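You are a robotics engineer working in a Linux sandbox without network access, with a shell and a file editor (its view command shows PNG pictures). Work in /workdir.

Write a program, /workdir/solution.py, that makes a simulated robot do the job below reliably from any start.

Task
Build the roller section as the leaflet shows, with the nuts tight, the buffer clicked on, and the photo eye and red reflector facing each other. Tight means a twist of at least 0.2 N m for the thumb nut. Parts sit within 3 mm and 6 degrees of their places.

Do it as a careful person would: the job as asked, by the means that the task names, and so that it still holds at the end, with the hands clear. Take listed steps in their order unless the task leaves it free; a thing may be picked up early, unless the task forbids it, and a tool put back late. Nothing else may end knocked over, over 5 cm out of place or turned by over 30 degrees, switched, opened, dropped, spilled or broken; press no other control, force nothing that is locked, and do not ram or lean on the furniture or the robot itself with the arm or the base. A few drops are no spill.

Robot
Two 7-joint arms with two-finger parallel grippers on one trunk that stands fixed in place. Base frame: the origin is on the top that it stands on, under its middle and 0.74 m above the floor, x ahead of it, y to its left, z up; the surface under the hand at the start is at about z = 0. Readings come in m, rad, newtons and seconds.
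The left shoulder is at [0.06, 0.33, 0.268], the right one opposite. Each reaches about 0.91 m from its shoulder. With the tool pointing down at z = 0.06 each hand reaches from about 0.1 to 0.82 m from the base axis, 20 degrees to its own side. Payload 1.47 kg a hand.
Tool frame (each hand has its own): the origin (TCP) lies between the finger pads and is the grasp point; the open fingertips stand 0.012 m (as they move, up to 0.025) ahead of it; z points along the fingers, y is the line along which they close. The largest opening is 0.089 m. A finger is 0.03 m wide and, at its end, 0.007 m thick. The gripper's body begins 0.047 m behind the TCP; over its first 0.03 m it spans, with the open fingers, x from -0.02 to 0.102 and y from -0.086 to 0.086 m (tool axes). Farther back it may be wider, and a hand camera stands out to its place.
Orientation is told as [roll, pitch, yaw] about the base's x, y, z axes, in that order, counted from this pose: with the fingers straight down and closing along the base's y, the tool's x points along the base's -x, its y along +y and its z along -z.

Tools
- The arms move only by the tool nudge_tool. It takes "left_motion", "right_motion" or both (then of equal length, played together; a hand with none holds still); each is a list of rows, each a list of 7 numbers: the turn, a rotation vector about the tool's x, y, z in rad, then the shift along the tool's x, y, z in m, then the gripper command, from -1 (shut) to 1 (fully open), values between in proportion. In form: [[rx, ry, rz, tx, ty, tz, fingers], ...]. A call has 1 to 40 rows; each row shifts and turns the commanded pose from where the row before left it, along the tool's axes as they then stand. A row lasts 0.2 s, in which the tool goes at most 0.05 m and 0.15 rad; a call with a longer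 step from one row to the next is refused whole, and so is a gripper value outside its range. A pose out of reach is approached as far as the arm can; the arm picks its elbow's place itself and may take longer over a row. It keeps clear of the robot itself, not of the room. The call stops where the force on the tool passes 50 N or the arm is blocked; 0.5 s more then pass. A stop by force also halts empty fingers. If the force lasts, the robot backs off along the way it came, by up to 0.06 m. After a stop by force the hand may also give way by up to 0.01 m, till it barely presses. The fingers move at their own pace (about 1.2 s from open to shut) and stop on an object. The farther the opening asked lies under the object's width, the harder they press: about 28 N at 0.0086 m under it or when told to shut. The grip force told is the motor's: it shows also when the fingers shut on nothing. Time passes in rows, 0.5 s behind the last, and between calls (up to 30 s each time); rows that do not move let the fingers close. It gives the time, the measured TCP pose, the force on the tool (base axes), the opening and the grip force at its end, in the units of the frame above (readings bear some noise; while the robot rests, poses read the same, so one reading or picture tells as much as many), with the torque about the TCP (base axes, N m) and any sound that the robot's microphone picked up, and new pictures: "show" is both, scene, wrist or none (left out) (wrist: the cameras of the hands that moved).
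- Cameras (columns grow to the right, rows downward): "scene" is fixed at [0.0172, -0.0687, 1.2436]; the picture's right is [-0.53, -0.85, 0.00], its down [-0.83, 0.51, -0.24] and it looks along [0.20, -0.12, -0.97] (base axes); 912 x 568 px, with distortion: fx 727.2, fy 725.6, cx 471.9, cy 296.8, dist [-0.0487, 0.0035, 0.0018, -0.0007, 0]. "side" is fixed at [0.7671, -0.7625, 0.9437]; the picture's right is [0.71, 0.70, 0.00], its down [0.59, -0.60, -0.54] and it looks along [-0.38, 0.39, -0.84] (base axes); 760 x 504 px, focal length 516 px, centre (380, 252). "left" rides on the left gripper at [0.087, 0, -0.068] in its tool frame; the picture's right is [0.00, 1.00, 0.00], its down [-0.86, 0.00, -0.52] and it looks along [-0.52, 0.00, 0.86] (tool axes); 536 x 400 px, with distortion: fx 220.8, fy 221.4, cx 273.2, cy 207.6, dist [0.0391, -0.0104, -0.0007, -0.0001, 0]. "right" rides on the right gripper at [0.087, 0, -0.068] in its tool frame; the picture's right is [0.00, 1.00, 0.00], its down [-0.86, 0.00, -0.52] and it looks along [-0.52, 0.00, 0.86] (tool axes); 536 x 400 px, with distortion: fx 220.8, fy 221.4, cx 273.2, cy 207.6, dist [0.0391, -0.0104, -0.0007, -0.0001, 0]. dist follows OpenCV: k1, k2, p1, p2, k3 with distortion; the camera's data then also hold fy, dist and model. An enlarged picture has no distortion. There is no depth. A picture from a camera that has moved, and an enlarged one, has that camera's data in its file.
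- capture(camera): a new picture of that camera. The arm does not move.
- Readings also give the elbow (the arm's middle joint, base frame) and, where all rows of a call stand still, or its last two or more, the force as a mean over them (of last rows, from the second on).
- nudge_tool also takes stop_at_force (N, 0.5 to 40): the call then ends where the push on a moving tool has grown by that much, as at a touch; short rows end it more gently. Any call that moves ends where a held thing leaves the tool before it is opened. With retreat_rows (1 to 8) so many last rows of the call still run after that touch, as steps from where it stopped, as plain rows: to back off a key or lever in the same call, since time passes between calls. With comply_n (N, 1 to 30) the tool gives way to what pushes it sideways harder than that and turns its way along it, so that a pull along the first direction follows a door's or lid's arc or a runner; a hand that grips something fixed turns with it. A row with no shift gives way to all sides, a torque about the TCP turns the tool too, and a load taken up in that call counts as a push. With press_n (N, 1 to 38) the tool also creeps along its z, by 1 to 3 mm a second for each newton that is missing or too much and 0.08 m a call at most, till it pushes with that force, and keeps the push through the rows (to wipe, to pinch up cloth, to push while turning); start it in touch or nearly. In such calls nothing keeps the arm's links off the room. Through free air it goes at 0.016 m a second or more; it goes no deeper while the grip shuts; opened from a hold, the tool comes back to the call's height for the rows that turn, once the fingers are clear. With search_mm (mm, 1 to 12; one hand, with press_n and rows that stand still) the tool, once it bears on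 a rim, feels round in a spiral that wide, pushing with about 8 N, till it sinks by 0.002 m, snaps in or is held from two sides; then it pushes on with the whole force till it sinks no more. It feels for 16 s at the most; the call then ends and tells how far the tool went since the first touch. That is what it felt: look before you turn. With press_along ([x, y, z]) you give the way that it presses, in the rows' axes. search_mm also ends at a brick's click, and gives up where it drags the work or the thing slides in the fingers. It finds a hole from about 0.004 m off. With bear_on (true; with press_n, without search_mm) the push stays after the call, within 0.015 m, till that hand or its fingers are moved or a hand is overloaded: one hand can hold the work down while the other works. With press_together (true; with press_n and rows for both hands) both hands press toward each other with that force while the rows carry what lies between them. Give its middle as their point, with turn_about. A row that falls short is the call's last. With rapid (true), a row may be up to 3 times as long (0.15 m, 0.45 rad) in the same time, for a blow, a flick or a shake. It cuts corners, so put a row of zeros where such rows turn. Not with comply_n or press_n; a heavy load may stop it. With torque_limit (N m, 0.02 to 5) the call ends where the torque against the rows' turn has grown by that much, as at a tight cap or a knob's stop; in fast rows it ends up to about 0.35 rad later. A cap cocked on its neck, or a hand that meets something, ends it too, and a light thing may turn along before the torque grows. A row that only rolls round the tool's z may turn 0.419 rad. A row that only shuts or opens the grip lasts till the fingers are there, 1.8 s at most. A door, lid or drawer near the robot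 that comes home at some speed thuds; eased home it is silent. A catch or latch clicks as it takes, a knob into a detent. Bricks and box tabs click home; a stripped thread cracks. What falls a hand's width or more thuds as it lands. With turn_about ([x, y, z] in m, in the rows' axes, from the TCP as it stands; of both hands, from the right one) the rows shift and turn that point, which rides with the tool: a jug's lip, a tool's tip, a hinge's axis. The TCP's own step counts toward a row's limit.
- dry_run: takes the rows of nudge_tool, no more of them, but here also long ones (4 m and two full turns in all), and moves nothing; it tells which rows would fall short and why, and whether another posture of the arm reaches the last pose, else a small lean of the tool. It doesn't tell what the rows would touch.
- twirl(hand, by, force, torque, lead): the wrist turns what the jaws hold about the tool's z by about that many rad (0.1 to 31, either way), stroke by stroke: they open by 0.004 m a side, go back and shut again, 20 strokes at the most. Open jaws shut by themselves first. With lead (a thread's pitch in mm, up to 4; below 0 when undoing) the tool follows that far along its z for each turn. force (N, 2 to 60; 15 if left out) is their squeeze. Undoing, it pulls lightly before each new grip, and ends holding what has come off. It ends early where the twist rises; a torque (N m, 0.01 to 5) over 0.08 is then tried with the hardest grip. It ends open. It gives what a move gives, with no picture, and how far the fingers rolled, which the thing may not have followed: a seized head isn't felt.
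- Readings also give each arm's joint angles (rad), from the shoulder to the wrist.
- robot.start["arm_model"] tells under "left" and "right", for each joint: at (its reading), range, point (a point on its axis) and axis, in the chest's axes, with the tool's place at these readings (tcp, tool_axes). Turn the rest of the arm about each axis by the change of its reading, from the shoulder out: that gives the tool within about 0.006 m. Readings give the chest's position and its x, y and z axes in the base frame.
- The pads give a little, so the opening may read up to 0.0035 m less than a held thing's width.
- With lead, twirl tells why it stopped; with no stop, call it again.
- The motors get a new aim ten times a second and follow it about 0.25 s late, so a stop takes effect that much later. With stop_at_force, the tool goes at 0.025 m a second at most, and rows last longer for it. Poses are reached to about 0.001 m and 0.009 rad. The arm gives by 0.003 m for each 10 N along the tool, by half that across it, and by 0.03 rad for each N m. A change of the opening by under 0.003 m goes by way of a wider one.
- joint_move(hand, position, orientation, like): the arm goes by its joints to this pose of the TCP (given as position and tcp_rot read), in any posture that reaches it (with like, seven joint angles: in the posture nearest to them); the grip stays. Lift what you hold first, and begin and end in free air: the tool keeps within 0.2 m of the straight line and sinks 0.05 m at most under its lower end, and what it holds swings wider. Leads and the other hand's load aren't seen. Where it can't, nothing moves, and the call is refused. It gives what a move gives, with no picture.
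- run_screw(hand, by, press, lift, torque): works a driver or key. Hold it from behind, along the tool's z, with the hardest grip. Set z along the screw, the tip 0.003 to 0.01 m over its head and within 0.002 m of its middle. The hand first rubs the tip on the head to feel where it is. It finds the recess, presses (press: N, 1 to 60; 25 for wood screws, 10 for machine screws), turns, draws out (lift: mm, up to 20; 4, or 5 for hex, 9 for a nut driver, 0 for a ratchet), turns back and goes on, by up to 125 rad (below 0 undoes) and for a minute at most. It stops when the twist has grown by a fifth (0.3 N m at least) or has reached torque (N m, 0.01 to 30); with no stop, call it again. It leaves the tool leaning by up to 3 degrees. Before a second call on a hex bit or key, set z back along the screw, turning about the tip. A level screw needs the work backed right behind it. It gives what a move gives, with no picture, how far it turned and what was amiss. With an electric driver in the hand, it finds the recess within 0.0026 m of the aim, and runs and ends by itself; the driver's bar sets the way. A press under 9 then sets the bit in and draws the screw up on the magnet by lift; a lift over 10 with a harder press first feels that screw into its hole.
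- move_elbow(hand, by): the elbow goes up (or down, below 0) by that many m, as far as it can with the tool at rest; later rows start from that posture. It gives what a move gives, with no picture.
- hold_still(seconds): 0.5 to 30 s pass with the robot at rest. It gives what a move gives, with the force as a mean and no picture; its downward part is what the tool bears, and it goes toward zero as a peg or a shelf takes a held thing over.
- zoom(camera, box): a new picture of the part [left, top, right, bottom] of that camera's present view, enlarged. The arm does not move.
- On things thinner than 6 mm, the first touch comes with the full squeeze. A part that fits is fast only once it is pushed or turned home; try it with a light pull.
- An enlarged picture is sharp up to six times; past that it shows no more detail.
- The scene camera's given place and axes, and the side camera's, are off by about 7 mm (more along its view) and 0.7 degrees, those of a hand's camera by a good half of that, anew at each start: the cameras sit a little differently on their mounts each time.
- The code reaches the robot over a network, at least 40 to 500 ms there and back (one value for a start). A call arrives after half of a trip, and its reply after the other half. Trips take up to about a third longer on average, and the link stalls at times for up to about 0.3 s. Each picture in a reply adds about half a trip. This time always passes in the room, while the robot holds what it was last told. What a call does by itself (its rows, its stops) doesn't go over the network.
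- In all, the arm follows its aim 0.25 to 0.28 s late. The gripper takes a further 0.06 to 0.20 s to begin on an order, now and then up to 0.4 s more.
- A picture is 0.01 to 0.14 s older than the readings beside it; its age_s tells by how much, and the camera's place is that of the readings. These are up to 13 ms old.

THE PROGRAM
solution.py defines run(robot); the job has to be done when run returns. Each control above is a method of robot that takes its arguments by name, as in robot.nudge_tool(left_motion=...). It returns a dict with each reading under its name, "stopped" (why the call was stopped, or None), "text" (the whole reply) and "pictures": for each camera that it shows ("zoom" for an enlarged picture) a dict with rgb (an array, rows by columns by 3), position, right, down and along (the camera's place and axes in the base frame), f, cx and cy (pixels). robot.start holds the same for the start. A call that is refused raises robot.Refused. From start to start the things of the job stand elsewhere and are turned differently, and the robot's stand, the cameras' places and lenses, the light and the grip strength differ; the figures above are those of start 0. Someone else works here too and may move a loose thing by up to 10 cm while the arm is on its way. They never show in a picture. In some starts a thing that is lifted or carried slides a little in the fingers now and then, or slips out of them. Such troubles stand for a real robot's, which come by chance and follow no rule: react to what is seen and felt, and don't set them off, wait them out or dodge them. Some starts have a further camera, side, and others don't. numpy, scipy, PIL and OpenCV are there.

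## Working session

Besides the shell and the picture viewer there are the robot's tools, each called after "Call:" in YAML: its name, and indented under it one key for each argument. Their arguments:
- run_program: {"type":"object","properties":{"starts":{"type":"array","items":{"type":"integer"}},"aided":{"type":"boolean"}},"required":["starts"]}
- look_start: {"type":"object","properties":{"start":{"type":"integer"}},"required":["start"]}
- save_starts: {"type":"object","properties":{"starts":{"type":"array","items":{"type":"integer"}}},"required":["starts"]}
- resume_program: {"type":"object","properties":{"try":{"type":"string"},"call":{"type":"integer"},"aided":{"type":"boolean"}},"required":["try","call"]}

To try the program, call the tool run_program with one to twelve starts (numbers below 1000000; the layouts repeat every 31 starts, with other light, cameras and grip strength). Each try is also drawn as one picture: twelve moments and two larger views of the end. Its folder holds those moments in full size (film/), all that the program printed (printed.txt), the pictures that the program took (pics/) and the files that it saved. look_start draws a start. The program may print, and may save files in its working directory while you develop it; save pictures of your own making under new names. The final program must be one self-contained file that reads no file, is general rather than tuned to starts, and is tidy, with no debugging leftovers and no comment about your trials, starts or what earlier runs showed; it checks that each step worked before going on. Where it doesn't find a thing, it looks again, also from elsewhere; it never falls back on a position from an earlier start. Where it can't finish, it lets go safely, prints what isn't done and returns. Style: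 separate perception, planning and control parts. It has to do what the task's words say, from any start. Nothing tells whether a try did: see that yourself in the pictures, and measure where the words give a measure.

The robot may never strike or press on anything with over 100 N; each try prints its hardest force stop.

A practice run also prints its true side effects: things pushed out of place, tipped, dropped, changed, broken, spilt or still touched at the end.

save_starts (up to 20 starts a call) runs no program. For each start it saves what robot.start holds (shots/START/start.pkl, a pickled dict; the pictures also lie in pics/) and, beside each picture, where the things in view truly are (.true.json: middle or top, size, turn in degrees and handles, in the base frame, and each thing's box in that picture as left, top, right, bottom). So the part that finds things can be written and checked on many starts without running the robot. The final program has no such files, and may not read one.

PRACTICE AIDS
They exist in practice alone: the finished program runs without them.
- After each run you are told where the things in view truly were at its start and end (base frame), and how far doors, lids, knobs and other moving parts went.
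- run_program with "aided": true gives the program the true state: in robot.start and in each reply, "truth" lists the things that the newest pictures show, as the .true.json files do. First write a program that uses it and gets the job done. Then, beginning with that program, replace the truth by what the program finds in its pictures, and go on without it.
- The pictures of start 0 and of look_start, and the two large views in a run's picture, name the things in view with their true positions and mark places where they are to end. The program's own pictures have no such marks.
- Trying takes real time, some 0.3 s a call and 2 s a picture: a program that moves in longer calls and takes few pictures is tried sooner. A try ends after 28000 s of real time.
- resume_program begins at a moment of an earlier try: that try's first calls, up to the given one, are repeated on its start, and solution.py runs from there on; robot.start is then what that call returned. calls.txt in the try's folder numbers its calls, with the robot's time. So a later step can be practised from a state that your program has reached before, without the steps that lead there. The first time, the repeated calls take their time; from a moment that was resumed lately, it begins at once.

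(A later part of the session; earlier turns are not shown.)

```bash
cd /workdir; cat src/00_header.py src/10_geometry.py src/20_kit.py src/25_robot.py
```

```text
"""Builds the roller section of the leaflet with two arms.

The file has five parts: geometry, the kit (what the leaflet shows), perception, planning and control.
Lengths are in metres and angles in radians; a pose is a 4 x 4 matrix in the robot's base frame.
"""
import contextlib
import itertools
from dataclasses import dataclass, field, replace
from functools import cached_property, lru_cache

import cv2
import numpy as np
from scipy.ndimage import maximum_filter
from scipy.spatial import ConvexHull
from scipy.spatial.transform import Rotation

HANDS = ("left", "right")
MM = 0.001


# ======================================================================================================================
# Geometry
# ======================================================================================================================

def pose_of(position=(0.0, 0.0, 0.0), rotation=None):
    pose = np.eye(4)
    pose[:3, 3] = position
    if rotation is not None:
        pose[:3, :3] = rotation
    return pose


def shift(x=0.0, y=0.0, z=0.0):
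    return pose_of((x, y, z))


def turn(x=0.0, y=0.0, z=0.0):
    """The pose that turns by this rotation vector."""
    return pose_of(rotation=cv2.Rodrigues(np.array([x, y, z], float))[0])


def flat_pose(x, y, yaw, z=0.0):
    return shift(x, y, z) @ turn(z=yaw)


def twist(values):
    """The pose for three shifts and a rotation vector."""
    return shift(*values[:3]) @ turn(*values[3:6])


def inverse(pose):
    return pose_of(-pose[:3, :3].T @ pose[:3, 3], pose[:3, :3].T)


def moved(pose, points):
    return np.asarray(points) @ pose[:3, :3].T + pose[:3, 3]


def rotation_vector(pose):
    return Rotation.from_matrix(pose[:3, :3]).as_rotvec()


def gap(a, b):
    """Distance and angle between two poses."""
    return float(np.linalg.norm(a[:3, 3] - b[:3, 3])), float(np.linalg.norm(rotation_vector(inverse(a) @ b)))


def yaw_of(pose):
    return float(np.arctan2(pose[1, 0], pose[0, 0]))


def wrapped(angle, period=2 * np.pi):
    return (angle + period / 2) % period - period / 2


def unit(vectors):
    return vectors / np.maximum(np.linalg.norm(vectors, axis=-1, keepdims=True), 1e-12)


def swinging(direction, goal):
    """The least turn that takes one unit vector to another."""
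    return turn(*unit(np.cross(direction, goal)) * np.arccos(np.clip(direction @ goal, -1.0, 1.0)))


def between(a, b, share):
    """The pose that lies this share of the straight way from a to b."""
    return pose_of(a[:3, 3] + share * (b[:3, 3] - a[:3, 3]), (a @ turn(*share * rotation_vector(inverse(a) @ b)))[:3, :3])


def spaced(a, b, step):
    """Evenly spaced points between a and b, without the ends."""
    count = max(1, round(np.linalg.norm(b - a) / step))
    return a + (np.arange(count)[:, None] + 0.5) / count * (b - a)


class Solid:
    """A convex body. Its tint names the colour it shows; a body that is not drawn gives no edges to look for."""

    def __init__(self, points, tint=None, drawn=True):
        self.points, self.tint, self.drawn = np.asarray(points, float), tint, drawn
        self.hull = ConvexHull(self.points)
        self.planes = self.hull.equations[np.unique(self.hull.equations.round(6), axis=0, return_index=True)[1]]

    def placed(self, pose):
        return Solid(moved(pose, self.points), self.tint, self.drawn)

    def edges(self):
        """Each edge's two ends and the normals of the two faces that meet there."""
        hull = self.hull
        for face, neighbours in enumerate(hull.neighbors):
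            for corner, other in enumerate(neighbours):
                first, second = hull.equations[face, :3], hull.equations[other, :3]
                if other > face and first @ second < 0.9999:
                    a, b = self.points[np.delete(hull.simplices[face], corner)]
                    yield a, b, first, second


def box(xs, ys, zs, tint=None, drawn=True):
    """A box from three ranges in millimetres; a single number is a width about zero."""
    ranges = [(-r / 2, r / 2) if np.isscalar(r) else r for r in (xs, ys, zs)]
    return Solid(np.array(list(itertools.product(*ranges))) * MM, tint, drawn)


def ring(x, y, z, radius, sides=24, phase=0.0):
    """The corners of a level polygon, from millimetres."""
    angles = phase + np.arange(sides) * 2 * np.pi / sides
    return np.column_stack([x + radius * np.cos(angles), y + radius * np.sin(angles), np.full(sides, z)]) * MM


def lathe(x, y, profile, tint=None, sides=24, phase=0.0, drawn=True):
    """An upright convex body from (height, radius) pairs in millimetres."""
    return Solid(np.vstack([ring(x, y, z, radius, sides, phase) for z, radius in profile]), tint, drawn)


class Shape:
    """A rigid thing made of solids and flat outlines, sampled along its edges and over its faces."""

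    def __init__(self, solids, outlines=(), step=2 * MM):
        self.solids = list(solids)
        self.planes = np.vstack([solid.planes for solid in self.solids])
        self.first_planes = np.cumsum([0] + [len(solid.planes) for solid in self.solids[:-1]])
        self.corners = np.vstack([solid.points for solid in self.solids])
        self.low, self.high = self.corners.min(axis=0), self.corners.max(axis=0)
        self.middle, self.radius = (self.low + self.high) / 2, np.linalg.norm(self.high - self.low) / 2
        self._sample_edges(outlines, step)
        self._sample_faces(step)

    def _sample_edges(self, outlines, step):
        lines = [edge for solid in self.solids if solid.drawn for edge in solid.edges()]
        for corners, normal in outlines:
            lines += [(a, b, normal, normal) for a, b in zip(corners, np.roll(corners, -1, axis=0))]
        rows = [np.concatenate([point, unit(b - a), first, second])
                for a, b, first, second in lines for point in spaced(a, b, step)]
        rows = np.array(rows).reshape(-1, 12)
        points, _, first, second = np.split(rows, 4, axis=1)
        outside = self.distance(points + 0.1 * MM * (first + second)) > 0
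        across = 0.1 * MM * (first - second)
        seam = outside & (np.minimum(self.distance(points + across), self.distance(points - across)) < -0.01 * MM)
        buried = self.distance(points) < -0.1 * MM
        self.edge_points, self.tangents, self.first, self.second = np.split(rows[~seam & ~buried], 4, axis=1)
        bend = (self.first * self.second).sum(axis=1)
        self.sharp = (bend < 0.6) | (bend > 0.9999)
        self.edge_weights = np.ones(len(self.sharp))

    def _sample_faces(self, step):
        random = np.random.default_rng(0)
        points, normals, tints = [], [], []
        for solid in self.solids:
            triangles = solid.points[solid.hull.simplices]
            areas = np.linalg.norm(np.cross(triangles[:, 1] - triangles[:, 0], triangles[:, 2] - triangles[:, 0]), axis=1)
            count = int(np.clip(areas.sum() / (2 * step) ** 2, 12, 600))
            chosen = random.choice(len(areas), count, p=areas / areas.sum())
            points.append(np.einsum("nk,nkd->nd", random.dirichlet([1, 1, 1], count), triangles[chosen]))
            normals.append(solid.hull.equations[chosen, :3])
            tints += [solid.tint or ""] * count
        self.face_points, self.face_normals, self.face_tints = np.vstack(points), np.vstack(normals), np.array(tints)

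    @cached_property
    def skin(self):
        """Points spread over the whole surface."""
        points = np.vstack([self.corners, self.edge_points, self.face_points])
        return points[np.unique(np.round(points / (3 * MM)), axis=0, return_index=True)[1]]

    def _heights(self, points):
        return points @ self.planes[:, :3].T + self.planes[:, 3]

    def distance(self, points):
        """A lower bound of the points' distance, below zero inside."""
        return np.maximum.reduceat(self._heights(points), self.first_planes, axis=1).min(axis=1)

    def hides(self, points, eye, margin):
        """Which points lie behind this shape, grown by the margin, as seen from the eye."""
        sight = points - eye
        along = np.clip((sight @ (self.middle - eye)) / (sight * sight).sum(axis=1), 0.0, 1.0)
        near = np.linalg.norm(eye + along[:, None] * sight - self.middle, axis=1) < self.radius + abs(margin)
        hidden = np.zeros(len(points), bool)
        if near.any():
            at_point = self._heights(points[near]) - margin
            rate = self._heights(eye) - margin - at_point
            crossing = -at_point / np.where(np.abs(rate) < 1e-12, 1e-12, rate)
            enter = np.maximum.reduceat(np.where(rate < 0, crossing, 0.0), self.first_planes, axis=1)
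            leave = np.minimum.reduceat(np.where(rate >= 0, crossing, 1.0), self.first_planes, axis=1)
            hidden[near] = (np.maximum(enter, 0.0) < np.minimum(leave, 1.0)).any(axis=1)
        return hidden

# ======================================================================================================================
# The kit: shapes in millimetres, and the places that the leaflet gives them
# ======================================================================================================================

UP = np.array([0.0, 0.0, 1.0])
PLATE_TOP, STUD_TOP, PIN_TOP, POST_TOP = 10, 77, 41, 91
RAIL_MIDDLE, RAIL_SIDE, HOLE_REACH = -16.5, 70, 145
SLOTS = tuple(46 * (k - 2.5) for k in range(6))
STUDS = tuple((RAIL_MIDDLE + end * HOLE_REACH, side * RAIL_SIDE) for end in (-1, 1) for side in (1, -1))
POST_AT, POST_SIDE, PIN_AT, PIN_SIDE = 29.5, 98, 166.5, 25
ARROW = np.array([(-137, -99.5), (-47, -99.5), (-47, -107), (-17, -96.5), (-47, -86), (-47, -93.5), (-137, -93.5)]) * MM
ARROW_OUTLINE = [(np.array([(x, y, 10.3 * MM) for x, y in ARROW]), UP)]
SQUARE = dict(sides=4, phase=np.pi / 4)


def holes(places, radius, half_height, **polygon):
    """The mouths of upright through holes."""
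    return [(ring(x, 0, side * half_height, radius, **polygon), side * UP) for x in places for side in (1, -1)]


def lying(solid):
    """An upright body laid along x."""
    return solid.placed(turn(y=np.pi / 2))


def plate_shape():
    solids = [box(362.4, 223.4, (0, PLATE_TOP), "plain"), box((-137, -25), (-99, -94), (PLATE_TOP, 10.2), "red", False)]
    solids += [lathe(x, y, [(PLATE_TOP, 3), (STUD_TOP - 1, 3), (STUD_TOP, 2)], sides=16) for x, y in STUDS]
    for side in (1, -1):
        solids.append(lathe(PIN_AT, side * PIN_SIDE, [(PLATE_TOP, 3), (PIN_TOP - 5, 3), (PIN_TOP, 1.5)], sides=16))
        solids.append(lathe(POST_AT, side * POST_SIDE, [(PLATE_TOP, 5.66), (POST_TOP - 5, 5.66), (POST_TOP, 2.8)], **SQUARE))
    return Shape(solids, ARROW_OUTLINE, step=4 * MM)


def rail_shape():
    solids = [box(316, 16, (-18, 5), "black")]
    walls = [(-158, 0)] + [(x + side * 4.5, side) for x in SLOTS for side in (-1, 1)] + [(158, 0)]
    for ends in zip(walls[::2], walls[1::2]):
        corners = [(x + side * chamfer, y, z) for x, side in ends for z, chamfer in ((5, 0), (14, 0), (18, 2.6))
                   for y in (-8, 8)]
        solids.append(Solid(np.array(corners) * MM, "black"))
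    return Shape(solids, holes((-HOLE_REACH, HOLE_REACH), 4, 18, sides=12), step=3 * MM)


def roller_shape(tint):
    """A steel roller's sides mirror the table, so they count for less than its ends and its axle."""
    shape = Shape([lying(lathe(0, 0, [(-59.5, 14.5), (-58, 16), (58, 16), (59.5, 14.5)], tint, sides=32)),
                   lying(lathe(0, 0, [(-60, 12.8), (60, 12.8)])),
                   lying(lathe(0, 0, [(-75.6, 3.3), (-74.9, 4), (74.9, 4), (75.6, 3.3)], sides=12))], step=2.5 * MM)
    if tint == "steel":
        shape.edge_weights[np.abs(shape.edge_points[:, 0]) < 57.9 * MM] = 0.25
    return shape


def socketed(*solids):
    """A part that goes onto a post. Its off-centre hole tells its heading, so the hole's edges count for more."""
    shape = Shape(solids, holes((0,), 6.5, 11, **SQUARE), 1.5 * MM)
    shape.edge_weights[np.abs(shape.edge_points[:, :2]).max(axis=1) < 5 * MM] = 4.0
    return shape


def rack_shape():
    solids = [box(290, (y - 6, y + 6), (0, 6), "wood") for y in (-40, 40)]
    solids += [box((x - 4, x + 4), 68, (0, 6), "wood") for x in (-139, 139)]
    solids += [box((46.4 * k - 6, 46.4 * k + 6), (y - 6, y + 6), (6, 18), "wood") for k in range(-3, 4) for y in (-40, 40)]
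    return Shape(solids, step=4 * MM)


BOARD = shift(z=3 * MM) @ turn(y=np.radians(-60))


def leaflet_shape():
    """The board leans back along x from its lower edge, over a flat foot."""
    return Shape([box((0, 300), 420, (-3, 0), "plain").placed(BOARD), box((0, 200), 420, (0, 3))], step=6 * MM)


def spins(count):
    return [turn(z=2 * np.pi * k / count) for k in range(count)]


FLIP = turn(x=np.pi)
ON_SIDE, ON_END = [turn(x=np.pi / 2)], [turn(y=np.pi / 2)]


@dataclass(frozen=True, eq=False)
class Kind:
    """A sort of thing.

    spin: how many turns about its upright axis look alike; flips: whether it is the same upside down;
    fallen: how else it can lie; depth: how far the fingertips reach past its middle; offsets: where along it
    it may be gripped; enough: the share of its outline that has to be in view to know it; clarity: how plainly its
    outline shows in a picture.
    """
    name: str
    count: int
    shape: Shape
    tint: str
    spin: int = 2
    flips: bool = False
    fallen: tuple = ()
    depth: float = 0.0
    offsets: tuple = (0.0,)
    enough: float = 0.6
    clarity: float = 0.92

    @property
    def attitudes(self):
        return np.eye(4), *self.fallen

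    @property
    def symmetries(self):
        return [flip @ spin for flip in (np.eye(4), FLIP)[:1 + self.flips] for spin in spins(self.spin)]


PLATE = Kind("bed plate", 1, plate_shape(), "plain", spin=1, enough=0.3)
LEAFLET = Kind("leaflet", 1, leaflet_shape(), "plain", spin=1, enough=0.2)
RACK = Kind("roller rack", 1, rack_shape(), "wood", enough=0.3, clarity=0.7)
LONG_OFFSETS, ROLLER_OFFSETS = (0.0, 0.023, -0.023, 0.046, -0.046), (0.0, 0.014, -0.014, 0.028, -0.028)
RAIL = Kind("side rail", 2, rail_shape(), "black", fallen=(*ON_SIDE, FLIP), depth=11 * MM, offsets=LONG_OFFSETS)
BAR = Kind("guide bar", 2, Shape([box(316, 16, 18, "yellow")], holes((-HOLE_REACH, HOLE_REACH), 4, 9, sides=12), 3 * MM),
           "yellow", flips=True, fallen=(*ON_SIDE,), depth=1 * MM, offsets=LONG_OFFSETS)
STEEL_ROLLER = Kind("steel roller", 4, roller_shape("steel"), "steel", depth=11 * MM, offsets=ROLLER_OFFSETS, clarity=0.75)
HIGHLIGHT = (box(120, 18, (-4, 16), "shiny"), box(152, 6, 8, "shiny"))
RED_ROLLER = Kind("red roller", 2, roller_shape("red"), "red", depth=11 * MM, offsets=ROLLER_OFFSETS, clarity=0.85)
ROLLER_CORE = Kind("roller core", 0, Shape([lying(lathe(0, 0, [(-60, 10), (60, 10)], sides=12))]), "")
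NUT = Kind("thumb nut", 4, Shape([lathe(0, 0, [(-2, 12.8), (8, 12.8)], "gold"), lathe(0, 0, [(-8, 7.75), (-2, 7.75)], "gold")],
                                 holes((0,), 3.3, 8, sides=12), 1.5 * MM),
           "gold", spin=12, fallen=(*ON_SIDE, FLIP, turn(x=0.87)), depth=4.5 * MM, clarity=0.8)
STOP = Kind("end stop", 1, Shape([box(84, 14, 62, "blue")], holes((-PIN_SIDE, PIN_SIDE), 4, 31, sides=12)),
            "blue", flips=True, fallen=(*ON_SIDE, *ON_END), offsets=(0.0, 0.015, -0.015))
BUFFER = Kind("buffer", 1, Shape([box(72, 24.4, (3, 10), "black"), box(72, (7.2, 12.2), (-10, 3), "black"),
                                  box(72, (-12.2, -7.2), (-10, 3), "black")], step=1.5 * MM),
              "black", fallen=(*ON_SIDE, *ON_END, FLIP), depth=6 * MM, offsets=(0.0, 0.012, -0.012))
SLEEVE = Kind("post sleeve", 2, Shape([box(19.6, 19.6, 56, "grey")], holes((0,), 6.5, 28, **SQUARE), 1.5 * MM),
              "grey", spin=4, flips=True, fallen=(*ON_SIDE,))
EYE = Kind("photo eye", 1, socketed(box((-9.6, 16.2), 21.8, 22, "orange"), lying(lathe(0, 0, [(16.2, 8), (24.4, 8)], "black"))),
           "orange", spin=1, flips=True, fallen=(*ON_SIDE, *ON_END, turn(y=-np.pi / 2)), depth=7 * MM)
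REFLECTOR = Kind("reflector", 1, socketed(box((-9.6, 16), 29.8, 22, "white"), box((16, 18.4), 26, 18, "red")),
                 "white", spin=1, flips=True, fallen=(*ON_SIDE, *ON_END, turn(y=-np.pi / 2)), depth=7 * MM)
ROLLERS, LONG_PARTS = (RED_ROLLER, STEEL_ROLLER), (RAIL, BAR)
PARTS = (RAIL, BAR, *ROLLERS, STOP, BUFFER, EYE, REFLECTOR, SLEEVE, NUT)
RACK_LEVEL, SLOT_PITCH = 6 * MM, 46.2 * MM
THREAD_LENGTH, THREAD_PITCH, COLLAR = 6 * MM, 1 * MM, 15.5 * MM


def plainest(kind, pose):
    """The same pose of a part, told with as little tilt as its symmetry allows."""
    if kind in ROLLERS:
        return pose @ turn(x=np.arctan2(-pose[2, 1], pose[2, 2]))
    if kind is NUT and abs(pose[2, 2]) < 0.999:
        return pose @ turn(z=np.arctan2(-pose[2, 0], pose[2, 1]))
    return pose @ FLIP if kind.flips and pose[2, 2] < 0 else pose


@dataclass(frozen=True, eq=False)
class Step:
    """A part's place on the plate, and how far above that place it first meets what it goes onto."""
    name: str
    kind: Kind
    place: np.ndarray
    entry: float


def leaflet_steps():
    """The leaflet's steps in their order. The plate's x runs along its arrow, which lies on its side of negative y."""
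    def steps(kind, entry, *places):
        return [Step(kind.name + (f" {number}" if len(places) > 1 else ""), kind,
                     flat_pose(x * MM, y * MM, np.radians(yaw), z * MM), entry * MM)
                for number, (x, y, z, yaw) in enumerate(places, 1)]

    rollers = [Step(f"{kind.name} in slot {number}", kind, flat_pose((RAIL_MIDDLE + slot) * MM, 0, np.pi / 2, 38 * MM), 24 * MM)
               for number, (slot, kind) in enumerate(zip(SLOTS, [STEEL_ROLLER] * 3 + [RED_ROLLER, STEEL_ROLLER, RED_ROLLER]), 1)]
    return (*steps(RAIL, STUD_TOP - PLATE_TOP, (RAIL_MIDDLE, RAIL_SIDE, 28, 0), (RAIL_MIDDLE, -RAIL_SIDE, 28, 0)), *rollers,
            *steps(BAR, STUD_TOP - 46, (RAIL_MIDDLE, RAIL_SIDE, 55, 0), (RAIL_MIDDLE, -RAIL_SIDE, 55, 0)),
            *steps(NUT, STUD_TOP - 64, *((x, y, 72, 0) for x, y in STUDS)),
            *steps(STOP, PIN_TOP - PLATE_TOP, (PIN_AT, 0, 41, 90)), *steps(BUFFER, 12, (PIN_AT, 0, 70.2, 90)),
            *steps(SLEEVE, POST_TOP - PLATE_TOP, (POST_AT, POST_SIDE, 38, 0), (POST_AT, -POST_SIDE, 38, 0)),
            *steps(EYE, POST_TOP - 66, (POST_AT, -POST_SIDE, 77, 90)), *steps(REFLECTOR, POST_TOP - 66, (POST_AT, POST_SIDE, 77, -90)))


STEPS = leaflet_steps()


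@lru_cache(maxsize=None)
def assembly_kind(steps):
    """The plate with these steps' parts on it, as one thing."""
    solids = PLATE.shape.solids + [solid.placed(step.place) for step in steps for solid in step.kind.shape.solids]
    return Kind("assembly", 1, Shape(solids, ARROW_OUTLINE, step=4 * MM), "", spin=1, enough=0.1)


# ======================================================================================================================
# The robot's body
# ======================================================================================================================

WIDEST = 88.9 * MM
FINGERS_DOWN = np.diag([-1.0, 1.0, -1.0, 1.0])
SHOULDERS = {"left": np.array([0.06, 0.33, 0.268]), "right": np.array([0.06, -0.33, 0.268])}
OUTWARD = {"left": 1, "right": -1}
WRIST_BEHIND, WRIST_ASIDE = 0.247, 0.076
FINGER_BOXES = 4
CAMERA_MOUNT = shift(0.087, 0.0, -0.0675) @ turn(y=-0.5434) @ turn(z=np.pi / 2)


def other(hand):
    return HANDS[1 - HANDS.index(hand)]


def tip_reach(opening):
    """How far the fingertips stand ahead of the TCP."""
    return np.sqrt(0.055 ** 2 - (opening / 2 - 0.009) ** 2) - 0.030


@lru_cache(maxsize=None)
def hand_boxes(opening_mm):
    """The hand as boxes, each a lower and an upper corner in the tool's axes: the fingers first, then the rest."""
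    half, tip = opening_mm / 2, tip_reach(opening_mm * MM) / MM
    side = [((-15, 15), (half, half + 11), (tip - 38, tip)), ((-15, 15), (half, half + 24), (tip - 52, tip - 38)),
            ((-18, 18), (half, 50 + 0.6 * half), (-50, tip - 52))]
    sides = [ranges for x, (y0, y1), z in side for ranges in ((x, (y0, y1), z), (x, (-y1, -y0), z))]
    body = [((-27, 27), (-60 - 0.6 * half, 60 + 0.6 * half), (-85, -47)), ((-40, 40), (-54, 54), (-170, -85)),
            ((-58, -34), (-15, 15), (-120, -80)), ((20, 113), (-20, 20), (-104, -62)), ((-46, 46), (-46, 46), (-300, -170))]
    return np.array(sides + body).transpose(0, 2, 1) * MM


@lru_cache(maxsize=None)
def finger_shape(opening_mm):
    """The parts of the hand that its own camera sees."""
    return Shape([box(*corners.T / MM) for corners in hand_boxes(opening_mm)[:7]], step=0.05)


def stand_shape():
    solids = [lathe(0, 0, [(0, 53), (48, 53)], sides=12), lathe(0, 0, [(48, 30), (80, 30)], sides=8),
              box((-110, 76), 60, (78, 100)), lathe(-7, 0, [(100, 20), (700, 20)], sides=8)]
    for x, y, _ in np.array(list(SHOULDERS.values())) / MM:
        solids += [lathe(x, y, [(0, 66), (16, 66)], sides=12), lathe(x, y, [(16, 53), (330, 53)], sides=12)]
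    return Shape(solids, step=6 * MM)


STAND = stand_shape()
SHOULDER_SWEEP = Shape([lathe(x / MM, y / MM, [(170, 115), (620, 115)], sides=12) for x, y, _ in SHOULDERS.values()], step=0.01)
```

```bash
cd /workdir; cat src/34_scene.py src/40_plan.py
```

```text
class Scene:
    """What is known to stand on the table. Parts that are built in are kept by their places on the plate."""

    def __init__(self, plate, views):
        self.plate, self.built, self.loose = plate, [], []
        self.table = find_table(views)
        self.leaflet = find_leaflet(views, plate, self.table)

    @property
    def assembly(self):
        return [self.plate] + [Thing(step.kind, self.plate.pose @ step.place) for step in self.built]

    @property
    def things(self):
        return self.assembly + ([self.leaflet] if self.leaflet else []) + self.loose

    def without(self, thing):
        return [each for each in self.things if each is not thing]

    def loose_of(self, kind):
        return [thing for thing in self.loose if thing.kind is kind]

    def lacking(self, kind):
        return kind.count - sum(thing.kind is kind for thing in self.things)

    def add_parts(self, views, kinds):
        """Looks in these views for the upright parts of these kinds that are not yet known."""
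        for kind in kinds:
            if self.lacking(kind) > 0:
                self.loose += find_parts(kind, views, self.things, self.lacking(kind), self.table)

    def take_stock(self, views):
        """Finds all loose things. The rollers hide the rack, and the rack tells how high they lie, so they come twice."""
        self.add_parts(views, (RAIL, BAR, *ROLLERS, RACK))
        rollers = [thing for thing in self.loose if thing.kind in ROLLERS]
        for roller in rollers:
            again = grounded(roller.kind, spot_under(roller.pose), np.eye(4), views, self.without(roller), 8 * MM, 0.03)
            roller.pose, roller.score = again.pose, again.score
        self.loose = [thing for thing in self.loose if thing not in rollers or thing.score > SURE]
        self.add_parts(views, PARTS)

    def follow(self, thing, views):
        """A loose thing as these views show it near its known pose, or None if too little of it is in view."""
        others = self.without(thing)
        views = [line.view for line in outlines(thing.kind.shape, thing.pose, views, others, 2) if line.share > 0.6]
        if not views:
            return None
        now = judged(thing.kind, *fit(thing.kind.shape, thing.pose, views, others, resting(4 * MM, 0.1)), others)
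        if now.score < SURE:
            now = surest([now, refined(thing.kind, thing.pose, views, others, 12 * MM, 0.15)])
        return best_of_lookalikes(now, views, others) if thing.kind in (EYE, REFLECTOR) and not thing.askew else now

    def refresh(self, views):
        """Brings the loose things in these views up to date, and returns those that have gone from their places."""
        gone = []
        for thing in self.loose:
            now = self.follow(thing, views)
            if now and now.score > 0.42 and not (thing.askew and now.score < 0.8 * thing.score):
                thing.pose, thing.score = now.pose, now.score
            elif now and now.score < 0.25 and thing.kind is not RACK:
                gone.append(thing)
        return gone

    def confirm(self, thing, high, close):
        """Whether a high view and a close one, which may show only a piece of a loose thing, have it in its known pose."""
        others = self.without(thing)
        if slid_along(thing, [high, close], others) is not None:
            print("  slid", thing.kind.name)
            return False
        pose, lines = fit(thing.kind.shape, thing.pose, [close], others, resting(2 * MM, 0.03), reaches=(2.5, 1.5, 1))
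        print("  near", thing.kind.name, round(edge_support(pose, lines) / thing.kind.clarity, 2), [round(l.share, 2) for l in lines], np.round((pose - thing.pose)[:2, 3] / MM, 1))
        if edge_support(pose, lines) < 0.45 * thing.kind.clarity or gap(pose, thing.pose)[0] > 4 * MM:
            return False
        thing.pose = between(thing.pose, pose, 0.5)
        return True

    def refresh_plate(self, views, also=(), far=False):
        """Follows shifts of the plate. It is recognised by all that is built on it, and then measured by its own edges,
        since the parts have some play. Tells whether it was recognised."""
        kind, before, others = assembly_kind(tuple(self.built)), self.plate.pose, self.loose + list(also)
        now = judged(kind, *fit(kind.shape, before, views, others, resting(3 * MM, 0.015)), others)
        if now.score < SURE:
            guesses = [before, *(snap(kind.shape, before, views, others, 0.11, 0.6, 5) if far else ())]
            now = surest([now] + [refined(kind, guess, views, others, 20 * MM, 0.1) for guess in guesses])
        if now.score < 0.42:
            return False
        others += [Thing(step.kind, now.pose @ step.place) for step in self.built]
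        pose, lines = fit(PLATE.shape, now.pose, views, others, resting(3 * MM, 0.015), reaches=(2.5, 1.5, 1, 1))
        if sum(line.share for line in lines) < 0.12 or edge_support(pose, lines) < 0.45:
            pose = now.pose
        print("  plate", round(now.score, 2), np.round((pose - before)[:2, 3] / MM, 1))
        self.plate.pose = between(before, pose, 0.6) if gap(before, pose)[0] < 2.5 * MM else pose
        return True

    def is_at(self, step, pose):
        """Whether a part in this pose is at a step's place; a nut may still be up on its thread."""
        error = min((inverse(self.plate.pose @ step.place) @ pose @ same for same in step.kind.symmetries),
                    key=lambda error: -np.trace(error))
        angles = rotation_vector(error) * (step.kind not in ROLLERS, 1, step.kind is not NUT)
        return (np.linalg.norm(error[:2, 3]) < 5 * MM and abs(error[2, 3]) < 3.5 * MM + THREAD_LENGTH * (step.kind is NUT)
                and np.linalg.norm(angles[:2]) < 0.25 and abs(angles[2]) < 0.09)

    def shows_built(self, step, views):
        """Whether these views show a built-in part at its place."""
        place = self.plate.pose @ step.place
        others = [thing for thing in self.things if not np.array_equal(thing.pose, place)]
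        freedom = np.array([4 * MM, 4 * MM, 2 * MM, 0.02, 0.02, 0.1])
        guesses = [shift(z=THREAD_LENGTH) @ place, place] if step.kind is NUT else [place]
        found = surest(judged(step.kind, *fit(step.kind.shape, guess, views, others, freedom), others) for guess in guesses)
        print("  verify", round(found.score, 2), np.round((inverse(self.plate.pose) @ (found.pose - place))[:3, 3] / MM, 1), round(np.degrees(wrapped(yaw_of(found.pose) - yaw_of(place))), 1))
        return found.score > 0.5 and self.is_at(step, found.pose) and not (step.kind is RAIL and turned_over(found, views, others))


def slip_in_hand(kind, guess, view):
    """How a gripped part has slid along the pads (in the tool's axes) and turned between them, as far as a view tells.

    The camera sees a nut only well enough to tell the sum of its two slides, and a bar has no marks along it."""
    axes = view.tool[:3, [2, 0, 1]]
    freedom = np.array([4 * MM, 4 * MM, 1.5 * MM, 0.02, 0.02, 0.1])
    best = judged(kind, *fit(kind.shape, guess, [view], (), freedom, axes, (2.5, 1.5, 1, 1)), ())
    for pose in snap(kind.shape, guess, [view], (), 14 * MM, 0.45, 2, axes):
        slid = judged(kind, *fit(kind.shape, pose, [view], (), freedom, axes, (1.5, 1, 1)), ())
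        best = slid if slid.score > 1.1 * best.score else best
    across, _, forward = view.tool[:3, :3].T @ (best.pose - guess)[:3, 3]
    pitch = rotation_vector(best.pose @ inverse(guess)) @ view.tool[:3, 1]
    print("  in hand", kind.name, round(best.score, 2), round(across / MM, 1), round(forward / MM, 1), round(np.degrees(pitch), 1))
    if kind is NUT:
        across, forward = min(across + forward, 0.0), max(across + forward, 0.0)
    least = (np.inf if kind is BAR else 3.5 * MM, 2.2 * MM, 0.07 if kind in ROLLERS else 3 * MM / kind.shape.radius)
    slip = np.array([across, forward, pitch])
    return slip * (np.abs(slip) > least) * (best.score > 0.3)


# ======================================================================================================================
# Planning: reach, clearance, routes, and which hand takes which part where
# ======================================================================================================================

TRAVEL_HEIGHT, LONG_PART_HEIGHT, SURVEY_HEIGHT, LOWEST_HOVER = 0.17, 0.25, 0.36, 0.145
ROW_SHIFT, ROW_TURN = 0.045, 0.14
MOST_ROLL = 2.6
AMPLE = 0.03


def to_polar(hand, tool):
    """The tool's reach, bearing and height about the shoulder, the wrist's roll, and the tool's lean (two numbers)."""
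    offset = tool[:2, 3] - SHOULDERS[hand][:2]
    bearing = np.arctan2(offset[1], offset[0])
    local = turn(z=-bearing) @ tool @ FINGERS_DOWN
    lean = unit(np.cross(UP, local[:3, 2])) * np.arccos(np.clip(local[2, 2], -1.0, 1.0))
    return np.array([np.linalg.norm(offset), bearing, tool[2, 3], wrapped(yaw_of(turn(*-lean) @ local) - np.pi), *lean[:2]])


def from_polar(hand, polar):
    reach, bearing, height, roll, *lean = polar
    return flat_pose(*SHOULDERS[hand][:2], bearing, height) @ shift(reach) @ turn(*lean) @ turn(z=roll + np.pi) @ FINGERS_DOWN


def stretch(hand, tool):
    """How far the wrist is from the shoulder."""
    wrist = tool[:3, 3] - WRIST_BEHIND * tool[:3, 2] - SHOULDERS[hand]
    along = wrist @ tool[:3, 2]
    return float(np.hypot(along, np.linalg.norm(wrist - along * tool[:3, 2]) - WRIST_ASIDE))


def in_reach(hand, tool):
    return 0.15 < stretch(hand, tool) < 0.615


def strain(hand, tool):
    """A cost for poses near the limits of the arm, infinite beyond them."""
    _, bearing, _, roll, *_ = to_polar(hand, tool)
    if not in_reach(hand, tool) or abs(roll) > MOST_ROLL or abs(bearing) > 2.0:
        return np.inf
    length, to_other = stretch(hand, tool), np.linalg.norm(tool[:2, 3] - SHOULDERS[other(hand)][:2])
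    return (0.1 * abs(roll) + 2 * max(0.0, abs(roll) - 2.1) + 15 * max(0.0, length - 0.55, 0.2 - length)
            + 25 * max(0.0, 0.21 - to_other))


def hover_over(hand, tool, kind):
    """Where the hand waits and looks before it goes to this pose, or None if it can't get high enough."""
    hover = tool @ shift(z=-0.1)
    for height in np.arange(LONG_PART_HEIGHT if kind in LONG_PARTS else TRAVEL_HEIGHT, LOWEST_HOVER, -0.02):
        hover[2, 3] = height
        if in_reach(hand, hover):
            return hover
    return None


class Room:
    """The things in the way, as points."""

    def __init__(self, things, shapes=(STAND,)):
        self.points = np.vstack([shape.skin for shape in shapes] + [moved(thing.pose, thing.kind.shape.skin) for thing in things])

    def clearances(self, pose, boxes):
        """How far each of the boxes (lower and upper corners in this pose's axes) is from things and from the table."""
        middles, halves = boxes.mean(axis=1), (boxes[:, 1] - boxes[:, 0]) / 2
        heights = moved(pose, middles)[:, 2] - halves @ np.abs(pose[2, :3])
        local = moved(inverse(pose), self.points[self.points[:, 2] > heights.min() - AMPLE])
        local = local[((local > boxes[:, 0].min(axis=0) - AMPLE) & (local < boxes[:, 1].max(axis=0) + AMPLE)).all(axis=1)]
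        outside = np.maximum(np.abs(local[:, None] - middles) - halves, 0.0)
        return np.sqrt((outside * outside).sum(axis=2).min(axis=0, initial=AMPLE ** 2)), heights

    def round_hand(self, tool, opening):
        """The clearance of the fingers, and that of the rest of the hand."""
        distances, heights = self.clearances(tool, hand_boxes(round(opening / MM)))
        fingers = distances[:FINGER_BOXES].min() if heights[:FINGER_BOXES].min() > 0.9 * MM else 0.0
        return fingers, min(distances[FINGER_BOXES:].min(), heights[FINGER_BOXES:].min())

    def round_part(self, kind, pose):
        return np.min(self.clearances(pose, np.array([[kind.shape.low, kind.shape.high]])))


SHOULDER_ROOM = Room([], [SHOULDER_SWEEP])


def route(room, hand, start, end, opening, load=None):
    """Tool poses between two polar ones along which the hand and its load keep clear, or None."""
    def clearance(tool):
        if not in_reach(hand, tool):
            return 0.0
        spaces = [*room.round_hand(tool, opening)]
        if load:
            spaces += [each.round_part(load.kind, tool @ inverse(load.hold)) for each in (room, SHOULDER_ROOM)]
        return min(spaces)

    ends = [from_polar(hand, polar) for polar in (start, end)]
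    at_ends = min(clearance(tool) for tool in ends)
    wanted = np.clip(at_ends - 2 * MM, 3 * MM, 16 * MM)

    def clear(tool):
        space = clearance(tool)
        return space >= wanted or (space >= at_ends and gap(tool, ends[0])[0] < 0.1 and tool[2, 3] > start[2] + 0.02)

    for height, reach, rolls in itertools.product((0.0, 0.23, 0.3, SURVEY_HEIGHT), (None, 0.45, 0.33), range(3)):
        first, last = start.copy(), end.copy()
        for corner in (first, last):
            corner[0], corner[2] = reach or corner[0], max(corner[2], height)
        middle = (first + last) / 2
        middle[3] = (middle[3], start[3], end[3])[rolls]
        poses = polar_path(hand, [start, first, middle, last, end])
        if all(map(clear, poses[:-1])):
            return poses
    return None


def polar_path(hand, corners):
    """Tool poses a row apart along straight lines in polar coordinates."""
    poses = []
    for a, b in zip(corners, corners[1:]):
        change = b - a
        rows = max(np.linalg.norm([change[0], change[1] * max(a[0], b[0]), change[2]]) / ROW_SHIFT,
                   np.linalg.norm([change[1] + change[3], *change[4:]]) / ROW_TURN)
        count = int(np.ceil(rows * 1.02 - 1e-6))
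        poses += [from_polar(hand, a + change * (k + 1) / count) for k in range(count)]
    return poses or [from_polar(hand, corners[-1])]


def upright(kind, pose):
    return plainest(kind, pose)[2, 2] > 0.99


def extent(kind, pose, direction):
    """Where a part in this pose begins and ends along a direction."""
    along = moved(pose, kind.shape.corners) @ direction
    return along.min(), along.max()


def closing_directions(kind, pose):
    """The directions, not too steep, along which the fingers can close on a part, each with a cost."""
    if abs(pose[2, 2]) > 0.8 and kind.spin >= 4:
        return [((pose @ spin)[:3, 1], 0.0) for spin in spins(kind.spin)]
    return [(way * pose[:3, axis], 0.0 if axis == 1 else 1.0) for axis in range(3) for way in (1, -1)
            if abs(pose[2, axis]) < 0.72 and kind.shape.high[axis] - kind.shape.low[axis] < WIDEST - 4 * MM]


def rests(kind, pose, closing):
    """The attitudes in which a part that is held along this direction can be laid down, each with the turn about that
    direction that it takes."""
    level = unit(closing * (1, 1, 0))
    squared = swinging(closing, level) @ pose_of(rotation=pose[:3, :3])
    axis = squared[:3, np.abs(closing @ pose[:3, :3]).argmin()]
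    for tip in wrapped(np.arctan2(np.cross(axis, UP) @ level, axis @ UP), np.pi / 2) + np.array([0, -np.pi / 2, np.pi / 2]):
< truncated lines 286-332 >
..., -28, 30, -35, 45, 55, 62])
QUARTER_TURN_COST = 6.0
FACE_TO_FACE = {NUT: 5 * MM, STOP: 8 * MM}


def plain_grasps(thing, rise=0.0):
    """The grasps from straight above on a part that lies flat."""
    for closing, cost in closing_directions(thing.kind, thing.pose):
        for offset in thing.kind.offsets if abs(closing @ thing.pose[:3, 0]) < 0.5 else (0.0,):
            grasp = grasp_on(thing.kind, thing.pose, closing, pose_of(rotation=thing.pose[:3, :3]), 0.0, offset, rise)
            if grasp:
                grasp.cost += cost
                yield grasp


def giving_grasps(thing):
    """For a part that one hand can't turn upright, the grasps that leave the other hand room to take it over:
    a long part is held off its middle, an inverted one by its upper half, and a nut that lies on its head by its collar."""
    if thing.inverted:
        return [grasp for grasp in plain_grasps(thing, FACE_TO_FACE[thing.kind]) if grasp.width < WIDEST / 2]
    if thing.kind in LONG_PARTS:
        return [grasp for grasp in plain_grasps(thing) if abs(grasp.hold[0, 3]) > LONG_OFFSETS[-2] - MM]
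    if thing.kind is NUT and thing.pose[2, 2] < -0.99:
        return [Grasp(NUT, spin @ shift(z=-3.2 * MM - tip_reach(COLLAR)), COLLAR, 0.0, pose_of(rotation=thing.pose[:3, :3]))
                for spin in spins(NUT.spin)]
    return []


def all_grasps(thing, cramped):
    """The grasps by which a part can be laid elsewhere, the cheapest first; the quarter turns still needed after it count
    toward the cost. With cramped, those that take hold of it further from its middle."""
    kind, pose, grasps = thing.kind, thing.pose, []
    for closing, cost in closing_directions(kind, pose):
        offsets = kind.offsets if abs(closing @ pose[:3, 0]) < 0.5 else (0.0,)
        places = [(offset, 0.0) for offset in offsets]
        if cramped:
            further = max(offsets) * 1.4 + 6 * MM
            places = list(itertools.product((*offsets[:3], further, -further), (0.0, 3.5 * MM, 7 * MM, 12 * MM)))
        for rest, tip in rests(kind, pose, closing):
            turns = quarter_turns(kind, rest)
            if not thing.askew and abs(tip) > 0.1 and turns >= quarter_turns(kind, pose):
                continue
            for lean, (offset, rise) in itertools.product(LEANS, places):
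                grasp = LEANS.min() - 0.01 < lean + tip < LEANS.max() + 0.01 and grasp_on(kind, pose, closing, rest, lean, offset, rise)
                if grasp:
                    grasp.cost += cost + 3 * max(abs(lean), abs(lean + tip)) + QUARTER_TURN_COST * turns
                    grasps.append(grasp)
    return sorted(grasps, key=lambda grasp: grasp.cost)


@dataclass(eq=False)
class Access:
    """How a hand gets to a tool pose: from which hover and direction, and how wide its open fingers are there."""
    hand: str
    tool: np.ndarray
    hover: np.ndarray
    back: np.ndarray
    opening: float
    cost: float

    def before(self, tool, distance):
        return shift(*distance * self.back) @ tool

    def way_in(self):
        return [self.before(self.tool, distance) for distance in (NEAR, NEARER, 0.0)]

    def resembles(self, access):
        distance, angle = gap(self.tool, access.tool)
        return self.hand == access.hand and distance < 5 * MM and angle < 0.12


@dataclass(eq=False)
class Transfer:
    """One hand takes a thing and brings it to a target pose: its place, a spot on the table from which it can go on,
    or a pose in the air where the other hand takes it over, by the grasp and the access in taking."""
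    thing: Thing
    grasp: Grasp
    pick: Access
    put: Access
    target: np.ndarray
    final: bool = False
    taking: tuple = ()

    @property
    def cost(self):
        return self.grasp.cost + self.pick.cost + self.put.cost


PICK_GAPS, RELEASE_GAPS = np.array([12, 8, 5, 3.5, 2.4, 1.6]) * MM, np.array([8, 5, 2.5]) * MM
NEAR, NEARER = 0.06, 0.032
MEETINGS, MEETING_DISTANCE = ((0.4, 0.24), (0.34, 0.27), (0.45, 0.3)), 0.11


def access(room, hand, grasp, pose, gaps, least):
    """The way to a part in this pose with the best of the fingers' gaps, or None where there is no room for it."""
    tool = pose @ grasp.hold
    cost = strain(hand, tool)
    hover = hover_over(hand, tool, grasp.kind) if cost < np.inf else None
    if hover is None or room.round_hand(tool, min(WIDEST, grasp.width + 2 * gaps[-1]))[1] < 5 * MM:
        return None
    openings = np.minimum(WIDEST, grasp.width + 2 * gaps)
    (fingers, body), opening = max(((room.round_hand(tool, opening), float(opening)) for opening in openings),
                                   key=lambda entry: min(entry[0][0], entry[0][1] / 3))
    if fingers < least or body < 5 * MM:
        return None
    for back in (UP, -tool[:3, 2]):
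        way = (shift(*NEARER / 2 * back) @ tool, shift(*NEARER * back) @ tool, shift(*NEAR * back) @ tool, hover)
        spaces = np.min([room.round_hand(above, opening) for above in way], axis=0)
        if spaces[0] >= least and spaces[1] >= 5 * MM:
            crowding = 3 * max(0.0, 1 - fingers / gaps[1]) + 3 * max(0.0, 1 - min(body, spaces[1]) / (20 * MM))
            crowding += 2 * (SHOULDER_ROOM.round_hand(tool, opening)[1] < 2 * MM)
            return Access(hand, tool, hover, back, opening, cost + crowding)
    return None


def picking(room, hand, grasp, pose):
    """Rollers lie close together, but they are round and guide the fingers in."""
    return access(room, hand, grasp, pose, PICK_GAPS, (0.2 if grasp.kind in ROLLERS else 1.5) * MM)


def in_the_air(hand, tool, opening):
    """The way to a pose in free air, along the fingers."""
    return Access(hand, tool, tool @ shift(z=-MEETING_DISTANCE), -tool[:3, 2], opening, strain(hand, tool))


class Planner:
    """Lists the transfers that bring a step's part to its place, or nearer to it, the best first.

    Parts that are astray, having fallen or come to lie on the plate, come first, before anything is built over them."""

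    def __init__(self, scene, step, busy_hand):
        self.scene, self.step, self.busy_hand = scene, step, busy_hand
        self.room = Room(scene.things)
        self.parts = scene.loose_of(step.kind)
        self.astray = [thing for thing in self.parts if not self._ready(thing) or extent(thing.kind, thing.pose, UP)[0] > 8 * MM]
        self.places = [scene.plate.pose @ step.place @ spin for spin in spins(step.kind.spin)]
        self._rooms, self._placings = {}, {}

    @staticmethod
    def _ready(thing):
        return not thing.askew and not thing.inverted and upright(thing.kind, thing.pose)

    def _ranked(self, transfers):
        return sorted(transfers, key=lambda transfer: transfer.cost + 0.3 * (transfer.pick.hand != self.busy_hand))

    def transfers(self):
        for parts in (self.astray, [thing for thing in self.parts if thing not in self.astray]):
            yield from self._ranked(transfer for thing in parts for transfer in self._onward(thing, self.room, thing))
            for cramped, thing in itertools.product((False, True), parts):
                yield from self._detours(thing, cramped, self.room)
            for thing in parts if self.step.kind in ROLLERS else ():
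                yield from self._detours(thing, True, self._wedging_room(thing))

    def _wedging_room(self, roller):
        """A finger can work its way in between two rollers that lie close, as if the other one were thinner."""
        return Room([Thing(ROLLER_CORE, thing.pose) if thing.kind in ROLLERS and thing is not roller else thing
                     for thing in self.scene.things])

    def _placing_room(self, absent):
        """What is round the place once this part has been taken up, or None if another one is in the place's way."""
        if absent not in self._rooms:
            strays = Room([thing for thing in self.astray if thing is not absent])
            free = min(strays.round_part(self.step.kind, shift(z=rise) @ self.places[0]) for rise in (0.0, self.step.entry))
            self._rooms[absent] = Room(self.scene.without(absent)) if free > 0.5 * MM else None
        return self._rooms[absent]

    def placing(self, hand, grasp, place, absent=None):
        absent = absent if absent in self.astray else None
        key, room = (hand, absent, (place @ grasp.hold).round(4).tobytes()), self._placing_room(absent)
        if key not in self._placings:
            self._placings[key] = room and access(room, hand, grasp, place, RELEASE_GAPS, 0.2 * MM)
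        return self._placings[key]

    def twirlings(self):
        """The grasp on a nut that sits at the start of its thread, and the ways to it; first those from which the hand
        has room to turn to either side."""
        raised = [shift(z=THREAD_LENGTH) @ place for place in self.places]
        grasp, ranked = next(plain_grasps(Thing(NUT, raised[0]))), []
        for hand in HANDS:
            ways = [self.placing(hand, grasp, place) for place in raised]
            costs = np.array([way.cost if way else 10.0 for way in ways])
            swept = np.mean([np.roll(costs, by) for by in range(-2, 3)], axis=0) + (hand != self.busy_hand)
            ranked += [(cost, way) for cost, way in zip(swept, ways) if way]
        return grasp, [way for _, way in sorted(ranked, key=lambda entry: entry[0])]

    def _onward(self, thing, room, absent):
        """The transfers that take a part that lies flat to its place, or to the other hand if it has to be turned."""
        if thing.askew:
            return
        for grasp, hand in itertools.product(plain_grasps(thing) if self._ready(thing) else giving_grasps(thing), HANDS):
            if self._ready(thing):
                puts = [(put, place, True) for place in self.places for put in [self.placing(hand, grasp, place, absent)] if put]
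            else:
                puts = list(self._meetings(thing, hand, grasp))
            pick = puts and picking(room, hand, grasp, thing.pose)
            if pick:
                yield Transfer(thing, grasp, pick, *min(puts, key=lambda entry: entry[0].cost))

    def _meetings(self, thing, hand, grasp):
        """Where the hand can hold a part out, leaning to its own side, so that the other one gets it nearer upright by
        leaning to the other side."""
        kind = thing.kind
        lean = turn(x=-OUTWARD[hand] * (np.pi / 2 if kind in FACE_TO_FACE else np.pi / 4))
        for (x, z), spin in itertools.product(MEETINGS, spins(2)):
            put = in_the_air(hand, shift(x, 0.0, z) @ lean @ spin @ FINGERS_DOWN, grasp.width + 20 * MM)
            target = put.tool @ inverse(grasp.hold)
            rest = lean @ pose_of(rotation=target[:3, :3])
            nearer = thing.inverted or quarter_turns(kind, rest) < quarter_turns(kind, thing.pose)
            if not nearer or self.room.round_part(kind, target) < 0.02:
                continue
            takings = [(taken, in_the_air(other(hand), target @ taken.hold, taken.width + 24 * MM))
                       for taken in plain_grasps(Thing(kind, rest), FACE_TO_FACE.get(kind, 0.0))
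                       if abs(taken.hold[0, 3] + grasp.hold[0, 3]) < MM and taken.width < WIDEST / 2]
            taking = min(takings, key=lambda entry: entry[1].cost)
            put.cost += taking[1].cost
            if put.cost < np.inf:
                yield put, target, False, taking

    def _detours(self, thing, cramped, room):
        """The transfers that lay a part elsewhere on the table. They are checked in batches, as that takes time."""
        grasps = all_grasps(thing, cramped)
        for first in range(0, len(grasps), 40):
            picks = [(grasp, pick) for grasp in grasps[first:first + 40] for hand in HANDS
                     for pick in [picking(room, hand, grasp, thing.pose)] if pick]
            for grasp, pick in sorted(picks, key=lambda entry: entry[0].cost + entry[1].cost)[:8]:
                for put, target in itertools.islice(self.set_downs(pick.hand, grasp, thing), 1):
                    yield Transfer(thing, grasp, pick, put, target)

    def _can_go_on(self, thing, room, absent):
        if self._ready(thing) or giving_grasps(thing):
            return any(onward.cost < 7 for onward in self._onward(thing, room, absent))
        turns = quarter_turns(thing.kind, thing.pose)
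        return any(picking(room, hand, grasp, thing.pose) for grasp in all_grasps(thing, False)
                   if grasp.cost < QUARTER_TURN_COST * turns for hand in HANDS)

    def set_downs(self, hand, grasp, absent=None, going_on=True):
        """The ways to free spots on the table, and the part's poses there; with going_on, only spots from which a hand
        can go on with it."""
        others = self.scene.without(absent)
        for target in itertools.islice(self._spots(others, hand, grasp), 24 if going_on else 200):
            there = Thing(grasp.kind, plainest(grasp.kind, target))
            room = Room(others + [there])
            put = access(room, hand, grasp, target, RELEASE_GAPS, 2 * MM)
            if put and (not going_on or self._can_go_on(there, room, absent)):
                yield put, target

    def _spots(self, others, hand, grasp):
        """Poses of a held part on the table, those with the most room and the easiest reach first."""
        kind, table = grasp.kind, self.scene.table
        area = Map((0.1, max(table.low[1] + 0.05, -0.62)), (0.62, min(table.high[1] - 0.05, 0.62)), 4 * MM)
        free = area.free_space(Room(others).points)
        hands = [each for each in HANDS if in_reach(each, shift(z=0.1) @ self.places[0] @ FINGERS_DOWN)]
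        places = np.array(list(itertools.product(*(np.arange(low, high, 0.02) for low, high in zip(area.low, area.high)))))
        reaches = {each: np.linalg.norm(places - SHOULDERS[each][:2], axis=1) for each in HANDS}
        awkward = {each: 15 * np.maximum(np.abs(reach - 0.43) - 0.13, 0.0) for each, reach in reaches.items()}
        costs = awkward[hand] + np.min([awkward[each] for each in hands or HANDS], axis=0)
        wanted = 0.06 if upright(kind, grasp.rest) and abs((grasp.rest @ grasp.hold)[2, 2]) > 0.9 else 0.11
        found = []
        for yaw in np.arange(0, 2 * np.pi, np.pi / 8):
            rest = turn(z=yaw - yaw_of(grasp.rest @ grasp.hold)) @ laid(kind, grasp.rest)
            outline = moved(rest, kind.shape.skin[::max(1, len(kind.shape.skin) // 120)])[:, :2]
            spaces = sample(free, (places[:, None] + outline - area.low) / area.cell, cv2.BORDER_CONSTANT).min(axis=1)
            total = np.where(spaces > 0.012, costs + 2.4 * np.maximum(1 - spaces / wanted, 0.0), np.inf)
            for _ in range(4):
                index = total.argmin()
                target = shift(*places[index]) @ rest
                found.append((total[index] + strain(hand, target @ grasp.hold), target))
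                total[np.linalg.norm(places - places[index], axis=1) < 0.07] = np.inf
        return [target for cost, target in sorted(found, key=lambda entry: entry[0]) if cost < np.inf]
```

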